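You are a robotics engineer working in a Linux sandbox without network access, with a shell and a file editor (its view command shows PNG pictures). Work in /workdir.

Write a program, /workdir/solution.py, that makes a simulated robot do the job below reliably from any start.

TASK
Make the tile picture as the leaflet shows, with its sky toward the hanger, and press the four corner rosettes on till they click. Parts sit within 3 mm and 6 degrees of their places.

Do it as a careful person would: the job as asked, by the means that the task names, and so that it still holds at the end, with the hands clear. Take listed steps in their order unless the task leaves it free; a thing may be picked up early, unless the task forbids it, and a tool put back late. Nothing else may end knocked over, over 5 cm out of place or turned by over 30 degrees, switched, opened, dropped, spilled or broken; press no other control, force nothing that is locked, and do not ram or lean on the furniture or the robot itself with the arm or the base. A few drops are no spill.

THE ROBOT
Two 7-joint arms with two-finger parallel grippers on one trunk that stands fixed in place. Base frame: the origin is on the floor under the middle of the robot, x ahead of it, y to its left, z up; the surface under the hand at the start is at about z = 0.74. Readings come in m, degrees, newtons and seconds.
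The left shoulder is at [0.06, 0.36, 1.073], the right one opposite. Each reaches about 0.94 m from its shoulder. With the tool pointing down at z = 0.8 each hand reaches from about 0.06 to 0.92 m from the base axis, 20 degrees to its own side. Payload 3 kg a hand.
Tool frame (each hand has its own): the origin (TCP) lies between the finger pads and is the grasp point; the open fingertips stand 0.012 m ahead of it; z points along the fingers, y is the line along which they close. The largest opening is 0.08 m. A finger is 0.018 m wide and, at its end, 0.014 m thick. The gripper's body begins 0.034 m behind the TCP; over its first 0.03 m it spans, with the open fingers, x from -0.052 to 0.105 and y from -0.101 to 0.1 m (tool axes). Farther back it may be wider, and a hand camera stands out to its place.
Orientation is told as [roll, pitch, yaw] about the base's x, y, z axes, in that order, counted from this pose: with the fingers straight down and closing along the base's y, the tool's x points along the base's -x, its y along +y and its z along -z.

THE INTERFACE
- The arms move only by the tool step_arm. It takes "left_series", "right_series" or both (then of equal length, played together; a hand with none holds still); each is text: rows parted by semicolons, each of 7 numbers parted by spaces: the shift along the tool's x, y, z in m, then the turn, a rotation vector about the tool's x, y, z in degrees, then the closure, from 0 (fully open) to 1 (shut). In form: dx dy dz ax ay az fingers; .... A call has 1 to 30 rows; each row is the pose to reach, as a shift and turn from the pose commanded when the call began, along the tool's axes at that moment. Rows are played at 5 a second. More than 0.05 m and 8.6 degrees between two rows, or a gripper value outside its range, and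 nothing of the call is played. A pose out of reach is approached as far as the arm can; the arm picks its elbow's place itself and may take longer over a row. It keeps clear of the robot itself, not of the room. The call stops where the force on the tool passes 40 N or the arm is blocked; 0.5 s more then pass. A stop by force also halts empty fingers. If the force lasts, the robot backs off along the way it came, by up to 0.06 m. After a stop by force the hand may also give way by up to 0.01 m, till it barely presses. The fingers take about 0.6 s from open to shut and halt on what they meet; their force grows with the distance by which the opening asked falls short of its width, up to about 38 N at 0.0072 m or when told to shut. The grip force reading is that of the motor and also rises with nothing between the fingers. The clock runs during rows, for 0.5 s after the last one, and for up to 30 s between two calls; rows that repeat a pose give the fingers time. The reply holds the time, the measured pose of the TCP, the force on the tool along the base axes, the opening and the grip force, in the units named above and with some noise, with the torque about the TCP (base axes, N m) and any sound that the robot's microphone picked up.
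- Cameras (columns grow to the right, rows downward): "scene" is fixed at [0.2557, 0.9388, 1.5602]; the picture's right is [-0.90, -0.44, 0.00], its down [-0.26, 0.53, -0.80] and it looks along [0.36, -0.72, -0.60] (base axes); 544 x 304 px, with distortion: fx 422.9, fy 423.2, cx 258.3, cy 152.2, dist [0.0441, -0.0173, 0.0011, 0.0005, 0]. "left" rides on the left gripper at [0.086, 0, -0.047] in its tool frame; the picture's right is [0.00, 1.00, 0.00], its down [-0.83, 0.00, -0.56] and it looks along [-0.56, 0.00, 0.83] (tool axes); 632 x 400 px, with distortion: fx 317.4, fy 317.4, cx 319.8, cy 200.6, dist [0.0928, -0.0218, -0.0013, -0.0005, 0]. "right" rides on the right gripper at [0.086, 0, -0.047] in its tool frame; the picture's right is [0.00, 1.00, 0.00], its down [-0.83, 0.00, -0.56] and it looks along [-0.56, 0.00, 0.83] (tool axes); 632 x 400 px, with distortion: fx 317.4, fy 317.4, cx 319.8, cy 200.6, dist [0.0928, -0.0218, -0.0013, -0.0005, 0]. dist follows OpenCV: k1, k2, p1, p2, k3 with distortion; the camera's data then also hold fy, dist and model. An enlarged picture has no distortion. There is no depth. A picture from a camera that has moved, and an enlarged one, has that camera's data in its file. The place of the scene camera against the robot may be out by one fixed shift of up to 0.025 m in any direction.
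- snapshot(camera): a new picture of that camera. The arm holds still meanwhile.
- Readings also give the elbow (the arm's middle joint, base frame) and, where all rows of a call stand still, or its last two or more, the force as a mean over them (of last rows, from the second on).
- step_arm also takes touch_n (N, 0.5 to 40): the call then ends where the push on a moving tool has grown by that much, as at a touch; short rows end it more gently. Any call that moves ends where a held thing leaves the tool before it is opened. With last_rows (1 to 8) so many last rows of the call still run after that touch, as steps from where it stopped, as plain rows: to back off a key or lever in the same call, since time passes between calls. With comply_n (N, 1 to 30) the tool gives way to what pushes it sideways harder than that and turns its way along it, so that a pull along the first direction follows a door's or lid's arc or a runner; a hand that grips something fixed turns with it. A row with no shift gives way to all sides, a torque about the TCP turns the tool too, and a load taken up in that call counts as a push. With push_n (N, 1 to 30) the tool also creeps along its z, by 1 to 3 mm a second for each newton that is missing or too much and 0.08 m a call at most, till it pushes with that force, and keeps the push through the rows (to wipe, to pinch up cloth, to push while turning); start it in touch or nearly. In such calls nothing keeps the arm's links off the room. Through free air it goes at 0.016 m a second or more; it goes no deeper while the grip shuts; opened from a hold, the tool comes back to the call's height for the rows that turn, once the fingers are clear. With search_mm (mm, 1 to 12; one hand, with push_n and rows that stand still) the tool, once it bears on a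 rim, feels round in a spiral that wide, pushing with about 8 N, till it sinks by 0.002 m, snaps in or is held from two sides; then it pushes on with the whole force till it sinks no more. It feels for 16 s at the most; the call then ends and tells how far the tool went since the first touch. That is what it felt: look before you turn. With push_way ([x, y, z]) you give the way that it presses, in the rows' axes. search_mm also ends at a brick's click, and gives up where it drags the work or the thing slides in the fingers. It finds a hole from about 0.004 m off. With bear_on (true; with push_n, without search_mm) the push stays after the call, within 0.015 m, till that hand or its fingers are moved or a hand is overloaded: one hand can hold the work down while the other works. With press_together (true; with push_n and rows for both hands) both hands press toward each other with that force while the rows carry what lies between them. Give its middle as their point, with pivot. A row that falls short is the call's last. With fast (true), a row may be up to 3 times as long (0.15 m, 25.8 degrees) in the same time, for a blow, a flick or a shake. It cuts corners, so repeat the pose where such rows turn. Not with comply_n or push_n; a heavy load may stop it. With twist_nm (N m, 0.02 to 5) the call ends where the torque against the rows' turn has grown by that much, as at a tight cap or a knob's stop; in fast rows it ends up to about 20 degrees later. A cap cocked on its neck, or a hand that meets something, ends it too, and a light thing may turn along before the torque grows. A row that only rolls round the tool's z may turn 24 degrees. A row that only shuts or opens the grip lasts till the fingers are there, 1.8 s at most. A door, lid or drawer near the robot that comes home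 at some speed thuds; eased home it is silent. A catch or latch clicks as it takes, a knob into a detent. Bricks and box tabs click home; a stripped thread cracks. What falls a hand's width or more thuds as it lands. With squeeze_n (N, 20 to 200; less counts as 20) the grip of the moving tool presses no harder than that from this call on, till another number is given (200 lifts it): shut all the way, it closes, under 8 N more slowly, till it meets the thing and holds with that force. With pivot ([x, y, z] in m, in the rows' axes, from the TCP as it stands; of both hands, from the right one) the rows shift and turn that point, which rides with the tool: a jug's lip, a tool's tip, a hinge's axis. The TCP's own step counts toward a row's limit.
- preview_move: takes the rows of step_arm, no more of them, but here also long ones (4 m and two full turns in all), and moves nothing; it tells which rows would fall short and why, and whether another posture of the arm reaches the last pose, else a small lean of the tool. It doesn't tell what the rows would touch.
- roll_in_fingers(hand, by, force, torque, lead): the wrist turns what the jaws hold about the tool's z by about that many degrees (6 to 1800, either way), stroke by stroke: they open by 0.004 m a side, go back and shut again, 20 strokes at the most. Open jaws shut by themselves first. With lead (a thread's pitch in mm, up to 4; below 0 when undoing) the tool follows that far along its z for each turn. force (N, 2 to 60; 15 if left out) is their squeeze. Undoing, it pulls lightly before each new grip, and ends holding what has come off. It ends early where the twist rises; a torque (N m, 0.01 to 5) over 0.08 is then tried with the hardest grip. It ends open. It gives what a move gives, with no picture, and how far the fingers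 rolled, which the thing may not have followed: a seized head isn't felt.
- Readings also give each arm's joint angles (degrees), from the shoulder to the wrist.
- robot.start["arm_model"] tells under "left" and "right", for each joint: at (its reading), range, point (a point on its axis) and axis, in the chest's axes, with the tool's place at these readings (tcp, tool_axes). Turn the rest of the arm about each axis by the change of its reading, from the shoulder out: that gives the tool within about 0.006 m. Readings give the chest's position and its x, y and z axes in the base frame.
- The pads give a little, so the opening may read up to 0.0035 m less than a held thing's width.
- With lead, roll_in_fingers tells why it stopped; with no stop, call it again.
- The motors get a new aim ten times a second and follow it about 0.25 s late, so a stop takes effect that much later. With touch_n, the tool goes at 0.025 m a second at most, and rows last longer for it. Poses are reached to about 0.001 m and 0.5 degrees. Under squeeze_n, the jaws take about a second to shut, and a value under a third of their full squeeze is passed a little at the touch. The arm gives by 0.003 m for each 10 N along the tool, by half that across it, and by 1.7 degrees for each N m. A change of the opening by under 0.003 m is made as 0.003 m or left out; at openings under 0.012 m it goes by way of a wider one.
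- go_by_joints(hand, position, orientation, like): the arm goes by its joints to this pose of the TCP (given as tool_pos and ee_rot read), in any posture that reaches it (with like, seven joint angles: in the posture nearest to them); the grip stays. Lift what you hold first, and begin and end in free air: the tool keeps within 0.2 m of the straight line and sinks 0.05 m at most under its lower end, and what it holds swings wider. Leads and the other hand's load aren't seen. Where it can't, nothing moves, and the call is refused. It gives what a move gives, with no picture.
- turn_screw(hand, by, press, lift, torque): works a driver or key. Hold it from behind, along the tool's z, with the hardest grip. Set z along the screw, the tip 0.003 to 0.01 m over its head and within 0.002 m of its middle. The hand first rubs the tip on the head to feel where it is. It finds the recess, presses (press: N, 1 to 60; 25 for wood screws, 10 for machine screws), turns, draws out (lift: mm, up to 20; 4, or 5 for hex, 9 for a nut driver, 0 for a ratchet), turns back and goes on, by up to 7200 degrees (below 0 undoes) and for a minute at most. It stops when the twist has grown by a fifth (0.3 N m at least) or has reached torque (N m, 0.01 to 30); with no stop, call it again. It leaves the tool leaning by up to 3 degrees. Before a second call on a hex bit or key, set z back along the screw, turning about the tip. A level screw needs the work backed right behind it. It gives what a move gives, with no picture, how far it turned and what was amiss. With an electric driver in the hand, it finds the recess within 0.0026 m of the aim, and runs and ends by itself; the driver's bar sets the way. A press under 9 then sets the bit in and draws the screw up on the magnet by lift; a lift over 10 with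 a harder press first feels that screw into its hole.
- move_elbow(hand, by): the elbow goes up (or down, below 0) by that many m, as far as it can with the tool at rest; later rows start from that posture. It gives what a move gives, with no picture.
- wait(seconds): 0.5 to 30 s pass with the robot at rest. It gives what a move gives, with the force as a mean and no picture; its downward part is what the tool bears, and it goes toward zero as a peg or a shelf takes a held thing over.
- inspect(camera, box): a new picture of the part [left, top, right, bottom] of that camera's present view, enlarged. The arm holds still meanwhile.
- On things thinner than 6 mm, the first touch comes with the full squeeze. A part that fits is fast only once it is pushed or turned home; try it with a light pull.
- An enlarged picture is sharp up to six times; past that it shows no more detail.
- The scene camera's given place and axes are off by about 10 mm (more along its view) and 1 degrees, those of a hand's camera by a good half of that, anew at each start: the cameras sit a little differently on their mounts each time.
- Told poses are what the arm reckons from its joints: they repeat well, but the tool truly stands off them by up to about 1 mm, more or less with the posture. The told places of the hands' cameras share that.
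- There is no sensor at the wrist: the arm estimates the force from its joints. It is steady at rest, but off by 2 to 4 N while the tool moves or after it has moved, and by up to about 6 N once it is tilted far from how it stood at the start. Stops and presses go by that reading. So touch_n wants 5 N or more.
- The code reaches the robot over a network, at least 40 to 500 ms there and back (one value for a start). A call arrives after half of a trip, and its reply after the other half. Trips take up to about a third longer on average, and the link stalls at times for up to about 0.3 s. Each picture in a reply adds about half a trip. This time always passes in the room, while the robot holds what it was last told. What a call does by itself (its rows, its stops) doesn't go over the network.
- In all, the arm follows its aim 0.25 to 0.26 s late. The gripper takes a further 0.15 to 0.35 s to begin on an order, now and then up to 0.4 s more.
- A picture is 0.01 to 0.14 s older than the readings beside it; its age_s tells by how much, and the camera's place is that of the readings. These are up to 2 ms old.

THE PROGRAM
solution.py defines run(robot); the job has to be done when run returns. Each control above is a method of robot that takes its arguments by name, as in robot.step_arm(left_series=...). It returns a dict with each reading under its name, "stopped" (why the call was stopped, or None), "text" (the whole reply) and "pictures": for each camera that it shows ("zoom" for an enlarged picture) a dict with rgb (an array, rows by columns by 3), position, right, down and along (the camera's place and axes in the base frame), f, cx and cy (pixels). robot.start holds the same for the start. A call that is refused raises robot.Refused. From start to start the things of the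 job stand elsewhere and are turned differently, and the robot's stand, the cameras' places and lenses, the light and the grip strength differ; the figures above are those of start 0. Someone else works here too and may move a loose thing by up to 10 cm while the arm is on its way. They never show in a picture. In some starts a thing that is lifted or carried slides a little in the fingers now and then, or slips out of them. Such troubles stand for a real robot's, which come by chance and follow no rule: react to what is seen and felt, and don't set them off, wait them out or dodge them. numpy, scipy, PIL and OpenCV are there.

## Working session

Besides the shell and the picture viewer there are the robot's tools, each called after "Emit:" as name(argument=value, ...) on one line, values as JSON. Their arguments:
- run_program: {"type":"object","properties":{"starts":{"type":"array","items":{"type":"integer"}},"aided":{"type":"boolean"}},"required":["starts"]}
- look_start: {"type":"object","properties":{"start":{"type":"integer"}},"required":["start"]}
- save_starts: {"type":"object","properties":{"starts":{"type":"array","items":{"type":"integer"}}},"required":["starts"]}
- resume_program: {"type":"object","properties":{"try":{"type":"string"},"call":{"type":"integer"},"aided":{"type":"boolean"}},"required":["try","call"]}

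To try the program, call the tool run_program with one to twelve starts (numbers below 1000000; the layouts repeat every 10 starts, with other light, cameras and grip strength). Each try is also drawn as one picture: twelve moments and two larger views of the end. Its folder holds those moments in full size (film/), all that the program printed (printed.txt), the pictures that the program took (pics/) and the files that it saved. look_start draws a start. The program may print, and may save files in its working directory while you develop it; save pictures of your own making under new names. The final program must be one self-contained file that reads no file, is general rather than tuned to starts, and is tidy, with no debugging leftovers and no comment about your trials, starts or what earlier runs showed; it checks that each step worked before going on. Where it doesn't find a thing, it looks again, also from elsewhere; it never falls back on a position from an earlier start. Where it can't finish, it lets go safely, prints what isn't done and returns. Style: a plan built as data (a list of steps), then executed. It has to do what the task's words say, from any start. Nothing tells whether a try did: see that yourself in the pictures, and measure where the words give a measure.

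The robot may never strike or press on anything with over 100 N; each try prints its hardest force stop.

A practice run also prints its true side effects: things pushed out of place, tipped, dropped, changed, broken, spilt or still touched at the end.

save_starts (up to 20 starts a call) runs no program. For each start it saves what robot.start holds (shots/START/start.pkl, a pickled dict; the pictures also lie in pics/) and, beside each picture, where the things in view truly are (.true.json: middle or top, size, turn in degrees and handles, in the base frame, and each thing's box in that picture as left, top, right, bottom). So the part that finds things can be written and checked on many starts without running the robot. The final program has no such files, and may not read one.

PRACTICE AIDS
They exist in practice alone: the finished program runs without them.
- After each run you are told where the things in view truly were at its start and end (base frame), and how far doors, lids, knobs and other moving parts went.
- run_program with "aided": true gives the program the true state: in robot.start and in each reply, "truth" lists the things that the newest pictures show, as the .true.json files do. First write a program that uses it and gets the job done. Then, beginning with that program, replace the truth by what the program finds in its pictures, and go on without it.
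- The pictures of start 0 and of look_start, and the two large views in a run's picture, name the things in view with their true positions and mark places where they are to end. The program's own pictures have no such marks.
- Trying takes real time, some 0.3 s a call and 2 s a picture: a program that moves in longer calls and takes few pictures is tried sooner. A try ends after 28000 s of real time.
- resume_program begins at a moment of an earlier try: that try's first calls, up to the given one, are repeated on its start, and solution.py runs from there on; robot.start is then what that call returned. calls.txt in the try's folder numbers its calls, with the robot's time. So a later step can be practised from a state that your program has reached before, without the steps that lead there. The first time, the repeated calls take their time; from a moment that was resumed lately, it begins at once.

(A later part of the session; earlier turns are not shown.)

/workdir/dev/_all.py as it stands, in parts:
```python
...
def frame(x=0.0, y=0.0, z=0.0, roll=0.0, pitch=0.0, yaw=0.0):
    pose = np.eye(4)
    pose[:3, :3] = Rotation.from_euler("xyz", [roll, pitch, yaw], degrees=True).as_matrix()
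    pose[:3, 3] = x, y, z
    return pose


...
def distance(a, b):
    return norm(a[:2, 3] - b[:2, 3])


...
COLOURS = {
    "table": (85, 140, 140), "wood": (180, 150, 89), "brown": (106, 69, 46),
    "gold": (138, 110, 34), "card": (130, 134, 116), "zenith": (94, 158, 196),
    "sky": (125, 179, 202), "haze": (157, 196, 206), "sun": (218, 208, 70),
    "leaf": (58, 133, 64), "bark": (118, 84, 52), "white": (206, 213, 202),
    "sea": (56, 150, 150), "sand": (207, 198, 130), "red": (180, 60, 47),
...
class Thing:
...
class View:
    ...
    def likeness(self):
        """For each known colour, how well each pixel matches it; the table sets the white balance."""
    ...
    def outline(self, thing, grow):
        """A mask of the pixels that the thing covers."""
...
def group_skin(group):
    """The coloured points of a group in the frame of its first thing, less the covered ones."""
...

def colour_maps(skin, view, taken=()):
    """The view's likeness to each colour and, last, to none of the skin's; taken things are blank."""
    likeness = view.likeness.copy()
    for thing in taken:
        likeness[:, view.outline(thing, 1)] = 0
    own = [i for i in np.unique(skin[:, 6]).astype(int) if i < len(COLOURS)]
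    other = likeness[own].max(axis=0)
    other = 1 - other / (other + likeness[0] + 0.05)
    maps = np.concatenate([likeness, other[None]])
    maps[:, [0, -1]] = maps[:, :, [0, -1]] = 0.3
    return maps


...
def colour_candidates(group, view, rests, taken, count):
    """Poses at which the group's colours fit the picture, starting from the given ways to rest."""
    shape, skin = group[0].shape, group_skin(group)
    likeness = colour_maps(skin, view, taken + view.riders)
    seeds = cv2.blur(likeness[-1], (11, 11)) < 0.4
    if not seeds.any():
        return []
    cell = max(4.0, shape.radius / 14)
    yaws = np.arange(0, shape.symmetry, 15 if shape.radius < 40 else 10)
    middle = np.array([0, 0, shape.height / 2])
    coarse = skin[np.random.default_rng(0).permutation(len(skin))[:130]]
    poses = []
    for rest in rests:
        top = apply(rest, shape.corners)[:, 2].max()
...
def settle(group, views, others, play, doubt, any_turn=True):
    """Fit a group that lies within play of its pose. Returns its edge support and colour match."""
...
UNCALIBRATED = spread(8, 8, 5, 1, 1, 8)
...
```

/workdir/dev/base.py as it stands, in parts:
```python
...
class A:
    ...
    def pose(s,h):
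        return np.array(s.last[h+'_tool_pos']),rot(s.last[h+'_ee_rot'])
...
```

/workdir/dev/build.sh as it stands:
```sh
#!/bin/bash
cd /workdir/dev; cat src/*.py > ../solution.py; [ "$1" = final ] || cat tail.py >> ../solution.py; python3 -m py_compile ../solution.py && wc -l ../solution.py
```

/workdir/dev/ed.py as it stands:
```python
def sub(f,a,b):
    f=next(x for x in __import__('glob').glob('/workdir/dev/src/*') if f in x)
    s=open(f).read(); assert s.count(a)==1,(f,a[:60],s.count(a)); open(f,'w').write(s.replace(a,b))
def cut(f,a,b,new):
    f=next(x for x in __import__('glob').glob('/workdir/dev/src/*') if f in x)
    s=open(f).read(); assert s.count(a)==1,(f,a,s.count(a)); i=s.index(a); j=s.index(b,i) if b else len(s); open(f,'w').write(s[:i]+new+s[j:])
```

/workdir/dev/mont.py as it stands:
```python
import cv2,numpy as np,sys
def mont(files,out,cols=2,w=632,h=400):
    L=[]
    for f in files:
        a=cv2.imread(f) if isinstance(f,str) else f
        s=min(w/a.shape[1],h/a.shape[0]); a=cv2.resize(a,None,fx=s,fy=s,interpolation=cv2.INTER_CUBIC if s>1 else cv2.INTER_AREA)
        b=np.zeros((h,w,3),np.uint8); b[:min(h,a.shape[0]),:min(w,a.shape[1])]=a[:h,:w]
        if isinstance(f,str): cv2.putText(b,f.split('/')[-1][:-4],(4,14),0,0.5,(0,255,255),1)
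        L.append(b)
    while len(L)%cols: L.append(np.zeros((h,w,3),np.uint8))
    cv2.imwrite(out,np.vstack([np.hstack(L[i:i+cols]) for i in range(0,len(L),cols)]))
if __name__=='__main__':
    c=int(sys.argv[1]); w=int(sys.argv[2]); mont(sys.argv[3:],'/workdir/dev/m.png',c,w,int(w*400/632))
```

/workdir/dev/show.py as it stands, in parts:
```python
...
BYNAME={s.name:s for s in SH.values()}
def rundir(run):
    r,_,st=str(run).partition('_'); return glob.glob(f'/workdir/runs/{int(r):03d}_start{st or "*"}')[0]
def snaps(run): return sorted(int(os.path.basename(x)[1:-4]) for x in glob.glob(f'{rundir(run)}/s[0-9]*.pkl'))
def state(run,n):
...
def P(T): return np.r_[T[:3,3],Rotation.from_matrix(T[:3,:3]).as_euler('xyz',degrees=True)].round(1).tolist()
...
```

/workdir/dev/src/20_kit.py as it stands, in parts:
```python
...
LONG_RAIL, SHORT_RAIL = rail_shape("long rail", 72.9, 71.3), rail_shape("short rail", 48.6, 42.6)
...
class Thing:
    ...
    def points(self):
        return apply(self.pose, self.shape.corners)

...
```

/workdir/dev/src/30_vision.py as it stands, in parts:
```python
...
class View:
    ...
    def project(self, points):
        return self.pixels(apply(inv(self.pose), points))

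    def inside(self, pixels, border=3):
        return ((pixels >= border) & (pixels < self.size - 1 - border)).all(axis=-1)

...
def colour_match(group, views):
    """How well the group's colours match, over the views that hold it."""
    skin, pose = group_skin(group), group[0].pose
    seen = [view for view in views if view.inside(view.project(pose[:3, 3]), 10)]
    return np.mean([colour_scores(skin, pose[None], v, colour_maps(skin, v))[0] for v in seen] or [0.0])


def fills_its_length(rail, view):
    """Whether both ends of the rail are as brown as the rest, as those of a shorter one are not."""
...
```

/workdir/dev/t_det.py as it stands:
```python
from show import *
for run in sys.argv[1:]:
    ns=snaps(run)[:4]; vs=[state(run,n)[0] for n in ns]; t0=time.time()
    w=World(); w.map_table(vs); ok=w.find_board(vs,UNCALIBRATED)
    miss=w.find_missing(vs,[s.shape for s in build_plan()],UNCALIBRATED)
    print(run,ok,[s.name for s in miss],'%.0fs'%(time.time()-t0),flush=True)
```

```bash
cd /workdir/dev; export OMP_NUM_THREADS=1 OPENBLAS_NUM_THREADS=1; diff src_v2/20_kit.py src/20_kit.py; diff src_v2/30_vision.py src/30_vision.py | head -120; cat > t_sc.py <<'E'
from show import *
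for run in sys.argv[1:]:
    S=snaps(run); w=state(run,S[13])[1]; h={}
    for n in S[:4]:
        v,_,_,tool,_=state(run,n); s=pickle.load(open(f'{rundir(run)}/s{S[13]:03d}.pkl','rb'))
        side='right' if n in S[:2] else 'left'
        v.pose=v.pose@s['hands'][side]['err']
        out=[]
        for t in w.loose:
            if v.inside(v.project(t.points())).all() and ('trunk' in t.shape.name or 'rail' in t.shape.name or 'hut' in t.shape.name or 'boat' in t.shape.name):
                out.append((t.shape.name[:5],round(float(colour_match([t],[v])),2),*([bool(fills_its_length(t,v))] if t.shape is LONG_RAIL else [])))
        print(run,n,out)
E
SRC=src_v2 python3 t_sc.py 14_3 14_4 14_1; python3 t_sc.py 14_3 14_4 14_1
```

```text
5c5
<     "gold": (138, 110, 34), "card": (130, 134, 116), "zenith": (94, 158, 196),
---
>     "gold": (138, 110, 34), "olive": (78, 80, 22), "card": (130, 134, 116), "zenith": (94, 158, 196),
30c30
<     def __init__(self, name, height, symmetry=360):
---
>     def __init__(self, name, height, symmetry=360, toppled=()):
31a32
>         self.rests = [frame(), *toppled]    # the ways in which it can lie
71,78d71
<     def halo(self, outline, count):
<         """Points just outside the outline, where none of the shape's own colours should show."""
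<         for a, b in zip(outline, np.roll(outline, -1, axis=0)):
<             out = np.array([b[1] - a[1], a[0] - b[0], 0]) / norm(b - a)
<             points = np.c_[a + (np.arange(count)[:, None] + 0.5) / count * (b - a), np.zeros(count)]
<             self.paint(points + 3 * out, 0.7 * (out + (0, 0, 1)), "other")
<             self.paint(points + 3 * out + (0, 0, self.height), 0.7 * ((0, 0, 1) - out), "other")
< 
90a84,102
>     @cached_property
>     def middle(self):
>         return np.array([0, 0, self.height / 2])
> 
>     def resting(self, turn):
>         """The pose in which the shape, turned so, stands on z = 0 with its middle over the origin."""
>         return frame(*-apply(turn, self.middle)[:2], -apply(turn, self.corners)[:, 2].min()) @ turn
> 
>     def halo(self, turn):
>         """Skin points just outside the body, turned so, where none of its colours should show."""
>         body = np.vstack(self.solids[:2]) @ turn.T
>         outline, up, found = body[ConvexHull(body[:, :2]).vertices] * (1, 1, 0), np.eye(3)[2], []
>         for a, b in zip(outline, np.roll(outline, -1, axis=0)):
>             out, count = np.cross(b - a, up) / norm(b - a), min(round(norm(b - a) / 3.5), 6)
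>             for point in (a + (i + 0.5) / count * (b - a) + 3 * out for i in range(count)):
>                 found += [(point + body[:, 2].min() * up, 0.7 * (up + out)),
>                           (point + body[:, 2].max() * up, 0.7 * (up - out))]
>         return np.c_[(np.array(found) @ turn).reshape(-1, 6), np.full(len(found), COLOUR_INDEX["other"])]
> 
158d169
<     shape.halo(oblong(-TILE, -TILE, TILE, TILE), 5)
166c177,178
<     shape = Shape(name, RAIL_HEIGHT)
---
>     shape = Shape(name, RAIL_HEIGHT, toppled=[frame(roll=-90), frame(roll=90), frame(roll=180),
>                                               frame(pitch=90), frame(pitch=-90)])
172d183
<     shape.halo(oblong(-half_length, -RAIL - LIP, half_length, RAIL), 6)
177c188,189
<     shape = Shape("rosette", HEAD_TOP, symmetry=90)
---
>     shape = Shape("rosette", HEAD_TOP, symmetry=90,
>                   toppled=[frame(roll=75), frame(roll=161), frame(roll=161) @ frame(yaw=45)])
189c201
<     shape.halo(oval(0, 0, HEAD, HEAD)[::2], 1)
---
>     shape.paint((HEAD - 1) * ring + (0, 0, FOOT_HEIGHT), (0, 0, -1), "gold")
198d209
<     shape.halo(oblong(-x, -y, x, y), 7)
226a238,241
> 
>     @property
>     def middle(self):
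>         return apply(self.pose, self.shape.middle)
41,42c41,44
<         return np.stack([1 / (1 + 0.25 * ((hues - hue(rgb)) ** 2).sum(axis=2)) ** 2
<                          for rgb in COLOURS.values()])
---
>         maps = {name: 1 / (1 + 0.25 * ((hues - hue(rgb)) ** 2).sum(axis=2)) ** 2
>                 for name, rgb in COLOURS.items()}
>         maps["gold"] = np.maximum(maps["gold"], 0.8 * maps["olive"])    # where it mirrors the table
>         return np.stack(list(maps.values()))
89a92,97
>     def shows(self, thing):
>         """Whether the thing lies within the picture, and not behind the fingers."""
>         points = thing.points()
>         return (self.inside(self.project(points)).mean() > 0.9
>                 and np.any([self.hidden(points, t, 0) for t in self.riders], axis=0).mean() < 0.5)
> 
215c223
<     skin = group[0].shape.skin
---
>     skin = np.vstack([group[0].shape.skin, group[0].shape.halo(group[0].pose[:3, :3])])
217c225
<         pose, more = inv(group[0].pose) @ thing.pose, thing.shape.skin
---
>         pose, more = inv(group[0].pose) @ thing.pose, thing.shape.skin[::3]
220d227
<         more = more[more[:, 6] != COLOUR_INDEX["other"]][::3]
231a239
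>     ground = likeness[[COLOUR_INDEX[c] for c in ("table", "wood") if COLOUR_INDEX[c] not in own]]
233c241
<     other = 1 - other / (other + likeness[0] + 0.05)
---
>     other = 1 - other / (other + ground.max(axis=0) + 0.05)
255,258c263,277
< def colour_candidates(group, view, rests, taken, count):
<     """Poses at which the group's colours fit the picture, starting from the given ways to rest."""
<     shape, skin = group[0].shape, group_skin(group)
<     likeness = colour_maps(skin, view, taken + view.riders)
---
> def climb(pose, middle, score, steps, sizes):
>     """The best pose, and its score, that ever smaller random steps about the point middle lead to."""
>     random = np.random.default_rng(1)
>     for size in sizes:
>         twists = random.normal(size=(120, 6)) * size * steps
>         twists[0] = 0
>         pivot = frame(*apply(pose, middle))
>         near = pivot @ from_twist(twists) @ inv(pivot) @ pose
>         scores = score(near)
>         pose = near[np.argmax(scores)]
>     return scores.max(), pose
> 
> 
> def colour_candidates(shape, skin, view, likeness, rest, count):
>     """Poses at which the skin's colours fit the picture, with the shape lying as in the pose rest."""
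263,279c282,285
<     yaws = np.arange(0, shape.symmetry, 15 if shape.radius < 40 else 10)
<     middle = np.array([0, 0, shape.height / 2])
<     coarse = skin[np.random.default_rng(0).permutation(len(skin))[:130]]
<     poses = []
<     for rest in rests:
<         top = apply(rest, shape.corners)[:, 2].max()
<         places = view.on_plane(np.argwhere(seeds)[::2, ::-1], top)[:, :2]
<         places = np.unique((places / cell).round(), axis=0) * cell
<         places = places[norm(places - view.pose[:2, 3], axis=1) < 520]
<         centred = frame(*-apply(rest, middle)[:2]) @ rest
<         turns = yaws if tilt(rest) < 1 else np.arange(0, 360, 15)
<         turned = np.array([frame(yaw=yaw) @ centred for yaw in turns])
<         placed = np.tile(turned, (len(places), 1, 1))
<         placed[:, :2, 3] += np.repeat(places, len(turns), axis=0)
<         poses.append(placed)
<     poses = np.concatenate(poses)
<     if not len(poses):
---
>     places = view.on_plane(np.argwhere(seeds)[::2, ::-1], apply(rest, shape.corners)[:, 2].max())
>     places = np.unique((places[:, :2] / cell).round(), axis=0) * cell
>     places = places[norm(places - view.pose[:2, 3], axis=1) < 520]
>     if not len(places):
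281,283c287,292
<     scores = colour_scores(coarse, poses, view, likeness)
<     random, found = np.random.default_rng(1), []
<     while len(found) < count and scores.max() > 0.4:
---
>     yaws = range(0, shape.symmetry if tilt(rest) < 1 else 360, 15 if shape.radius < 40 else 10)
>     poses = np.tile([frame(yaw=yaw) @ rest for yaw in yaws], (len(places), 1, 1))
>     poses[:, :2, 3] += np.repeat(places, len(yaws), axis=0)
>     scores = colour_scores(np.random.default_rng(0).permutation(skin)[:130], poses, view, likeness)
>     found = []
>     while len(found) < count and scores.max() > 0.35:
286,293c295,296
<         for size in (1, 0.7, 0.4, 0.2):
<             steps = random.normal(size=(120, 6)) * size * spread(cell, cell, 0, 0, 0, 7)
<             steps[0] = 0
<             pivot = frame(*apply(pose, middle))
<             near = pivot @ from_twist(steps) @ inv(pivot) @ pose
<             fits = colour_scores(skin, near, view, likeness)
<             pose = near[np.argmax(fits)]
<         found.append((fits.max(), pose))
---
>         found.append(climb(pose, shape.middle, lambda near: colour_scores(skin, near, view, likeness),
>                            spread(cell, cell, 0, 0, 0, 7), (1, 0.7, 0.4, 0.2)))
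296a300,312
> def tumble(part, skin, maps, eye):
>     """Fit a part by its colours in all six ways, starting somewhere on its line of sight from eye."""
>     def score(poses):
>         return np.average([colour_scores(skin, poses, view, maps[view]) for view in maps], axis=0,
>                           weights=[pixels_per_mm(part, [view]) for view in maps])
> 
>     ray = (eye - part.middle) / (eye - part.middle)[2]
>     starts = np.array([frame(*(height * ray)) @ part.pose for height in range(0, 36, 5)])
>     fit, part.pose = climb(starts[np.argmax(score(starts))], part.shape.middle, score,
>                            spread(2.5, 2.5, 2.5, 9, 9, 6), (1, 1, 0.7, 0.7, 0.5, 0.4, 0.3, 0.2))
>     return fit
> 
> 
327,328c343,346
<         search_edges(group, views, others, spread(play, play, 0, 0, 0, min(8, 80 * play / lead.shape.radius)))
<         support, points = fit_edges(group, views, others, doubt)
---
>         level = inv(frame(*lead.middle[:2], start[2, 3], yaw=heading(lead.pose))) @ lead.pose
>         ranges = spread(play, play, 0, 0, 0, min(8, 80 * play / lead.shape.radius))
>         search_edges(group, views, others, ranges, level)
>         support, points = fit_edges(group, views, others, doubt, level)
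14_3 3 [('boat ', 0.77), ('hut t', 0.7), ('long ', 0.63, True), ('short', 0.75), ('short', 0.73)]
14_3 5 [('long ', 0.72, True), ('short', 0.72), ('short', 0.78)]
14_3 8 [('trunk', 0.78), ('boat ', 0.76), ('hut t', 0.71)]
14_3 10 [('trunk', 0.77)]
14_4 3 [('trunk', 0.76), ('boat ', 0.63), ('long ', 0.73, True), ('long ', 0.62, True), ('short', 0.8)]
14_4 5 [('long ', 0.71, True), ('short', 0.8), ('short', 0.78)]
14_4 8 [('trunk', 0.79), ('boat ', 0.72), ('hut t', 0.71)]
14_4 10 [('hut t', 0.69)]
14_1 3 [('trunk', 0.77), ('long ', 0.75, True), ('long ', 0.62, True), ('short', 0.74), ('short', 0.74)]
14_1 5 [('long ', 0.66, True), ('short', 0.78), ('short', 0.78)]
14_1 8 [('trunk', 0.74), ('boat ', 0.72)]
14_1 10 [('trunk', 0.78), ('boat ', 0.68)]
14_3 3 [('boat ', 0.77), ('hut t', 0.7), ('long ', 0.65, True), ('short', 0.78), ('short', 0.77)]
14_3 5 [('long ', 0.73, True), ('short', 0.74), ('short', 0.8)]
14_3 8 [('trunk', 0.78), ('boat ', 0.76), ('hut t', 0.71)]
14_3 10 [('trunk', 0.77)]
14_4 3 [('trunk', 0.75), ('boat ', 0.63), ('long ', 0.74, True), ('long ', 0.64, True), ('short', 0.82)]
14_4 5 [('long ', 0.74, True), ('short', 0.81), ('short', 0.79)]
14_4 8 [('trunk', 0.79), ('boat ', 0.72), ('hut t', 0.72)]
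14_4 10 [('hut t', 0.69)]
14_1 3 [('trunk', 0.77), ('long ', 0.77, True), ('long ', 0.64, True), ('short', 0.78), ('short', 0.77)]
14_1 5 [('long ', 0.69, True), ('short', 0.79), ('short', 0.8)]
14_1 8 [('trunk', 0.74), ('boat ', 0.71)]
14_1 10 [('trunk', 0.78), ('boat ', 0.68)]
```

```bash
cd /workdir/dev; export OMP_NUM_THREADS=1 OPENBLAS_NUM_THREADS=1; cat > t_sc.py <<'E'
from show import *
for run,name in (('14_3','trunk tile'),('14_4','long rail'),('14_1','long rail'),('15_15','long rail')):
    S=snaps(run); w=state(run,S[13])[1]; sh=BYNAME[name]
    for n in S[:4]:
        v=state(run,n)[0]
        ts=[t for t in w.loose if t.shape is sh and v.inside(v.project(t.points())).all()]
        if not ts: continue
        rest=frame(z=740); skin=group_skin([Thing(sh,rest)]); lk=colour_maps(skin,v,[w.board]+v.riders)
        b=cv2.blur(lk[-1],(11,11)); 
        print(run,n,'seed',[round(float(b[v.outline(t,0)].min()),2) for t in ts],'n',(b<.4).sum())
        for sc,p in colour_candidates(sh,skin,v,lk,rest,5):
            d=min(distance(p,t.pose) for t in ts)
            if d<25:
                t=Thing(sh,p); r=settle([t],[v],[],5,UNCALIBRATED); print('   ',round(float(sc),2),round(d),np.round(r,2),P(t.pose),sh is LONG_RAIL and fills_its_length(t,v))
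E
python3 t_sc.py
```

```text
14_3 8 seed [0.28] n 9809
    0.52 14 [0.51 0.59] [747.5, 234.2, 736.2, -0.5, -0.1, 165.7] False
14_3 10 seed [0.27] n 9242
    0.54 5 [0.37 0.53] [761.8, 232.1, 734.4, -0.7, 0.1, -152.9] False
    0.52 16 [0.4  0.41] [734.6, 237.3, 736.0, -0.2, -0.3, 162.9] False
14_4 3 seed [0.28, 0.38] n 4077
    0.76 9 [0.88 0.74] [693.5, -366.4, 739.8, 0.2, 0.2, -32.0] True
    0.63 10 [0.68 0.6 ] [585.5, -193.7, 734.5, -1.6, -0.1, -68.4] False
14_4 5 seed [0.31] n 2192
    0.75 8 [0.88 0.73] [692.6, -366.7, 742.8, 1.1, 0.1, -32.1] True
14_1 3 seed [0.28, 0.36] n 3525
    0.78 5 [0.77 0.77] [645.7, -387.2, 738.6, -1.5, 0.3, -69.8] True
14_1 5 seed [0.34] n 1462
    0.71 4 [0.94 0.69] [645.6, -386.8, 741.9, 0.6, -0.1, -69.8] True
15_15 3 seed [0.29] n 4473
    0.8 5 [0.92 0.79] [615.5, -357.4, 741.0, -0.9, -0.3, 79.4] True
15_15 5 seed [0.37] n 832
    0.7 5 [0.95 0.69] [612.0, -358.5, 739.2, 0.1, 0.3, 79.3] True
```

```bash
cd /workdir/dev; export OMP_NUM_THREADS=1 OPENBLAS_NUM_THREADS=1; python3 - <<'E'
from ed import *
sub('30_','''    seeds = cv2.blur(likeness[-1], (11, 11)) < 0.4
''','''    own = likeness[own_colours(skin)].max(axis=0)
    seeds = cv2.blur(own / (own + likeness[0] + 0.05), (11, 11)) > 0.6
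''')
sub('30_','''def colour_maps(skin''','''def own_colours(skin):
    return [i for i in np.unique(skin[:, 6]).astype(int) if i < len(COLOURS)]


def colour_maps(skin''')
sub('30_','''    own = [i for i in np.unique(skin[:, 6]).astype(int) if i < len(COLOURS)]
    ground''','''    own = own_colours(skin)
    ground''')
E
(python3 t_det.py 14_1 14_3 14_4 14_6 14_8 14_9 > o0.txt 2>&1 &); python3 t_det.py 15_10 15_12 15_13 15_15 15_17 15_19; sleep 8; cat o0.txt; ./build.sh
```

```text
15_10 True [] 41s
15_12 True [] 57s
15_13 True [] 40s
15_15 True ['long rail', 'short rail', 'short rail'] 32s
15_17 True [] 36s
15_19 True [] 46s
14_1 True ['hut tile'] 45s
14_3 True [] 44s
14_4 True [] 39s
14_6 True [] 42s
14_8 True [] 39s
14_9 True [] 48s
1936 ../solution.py
```

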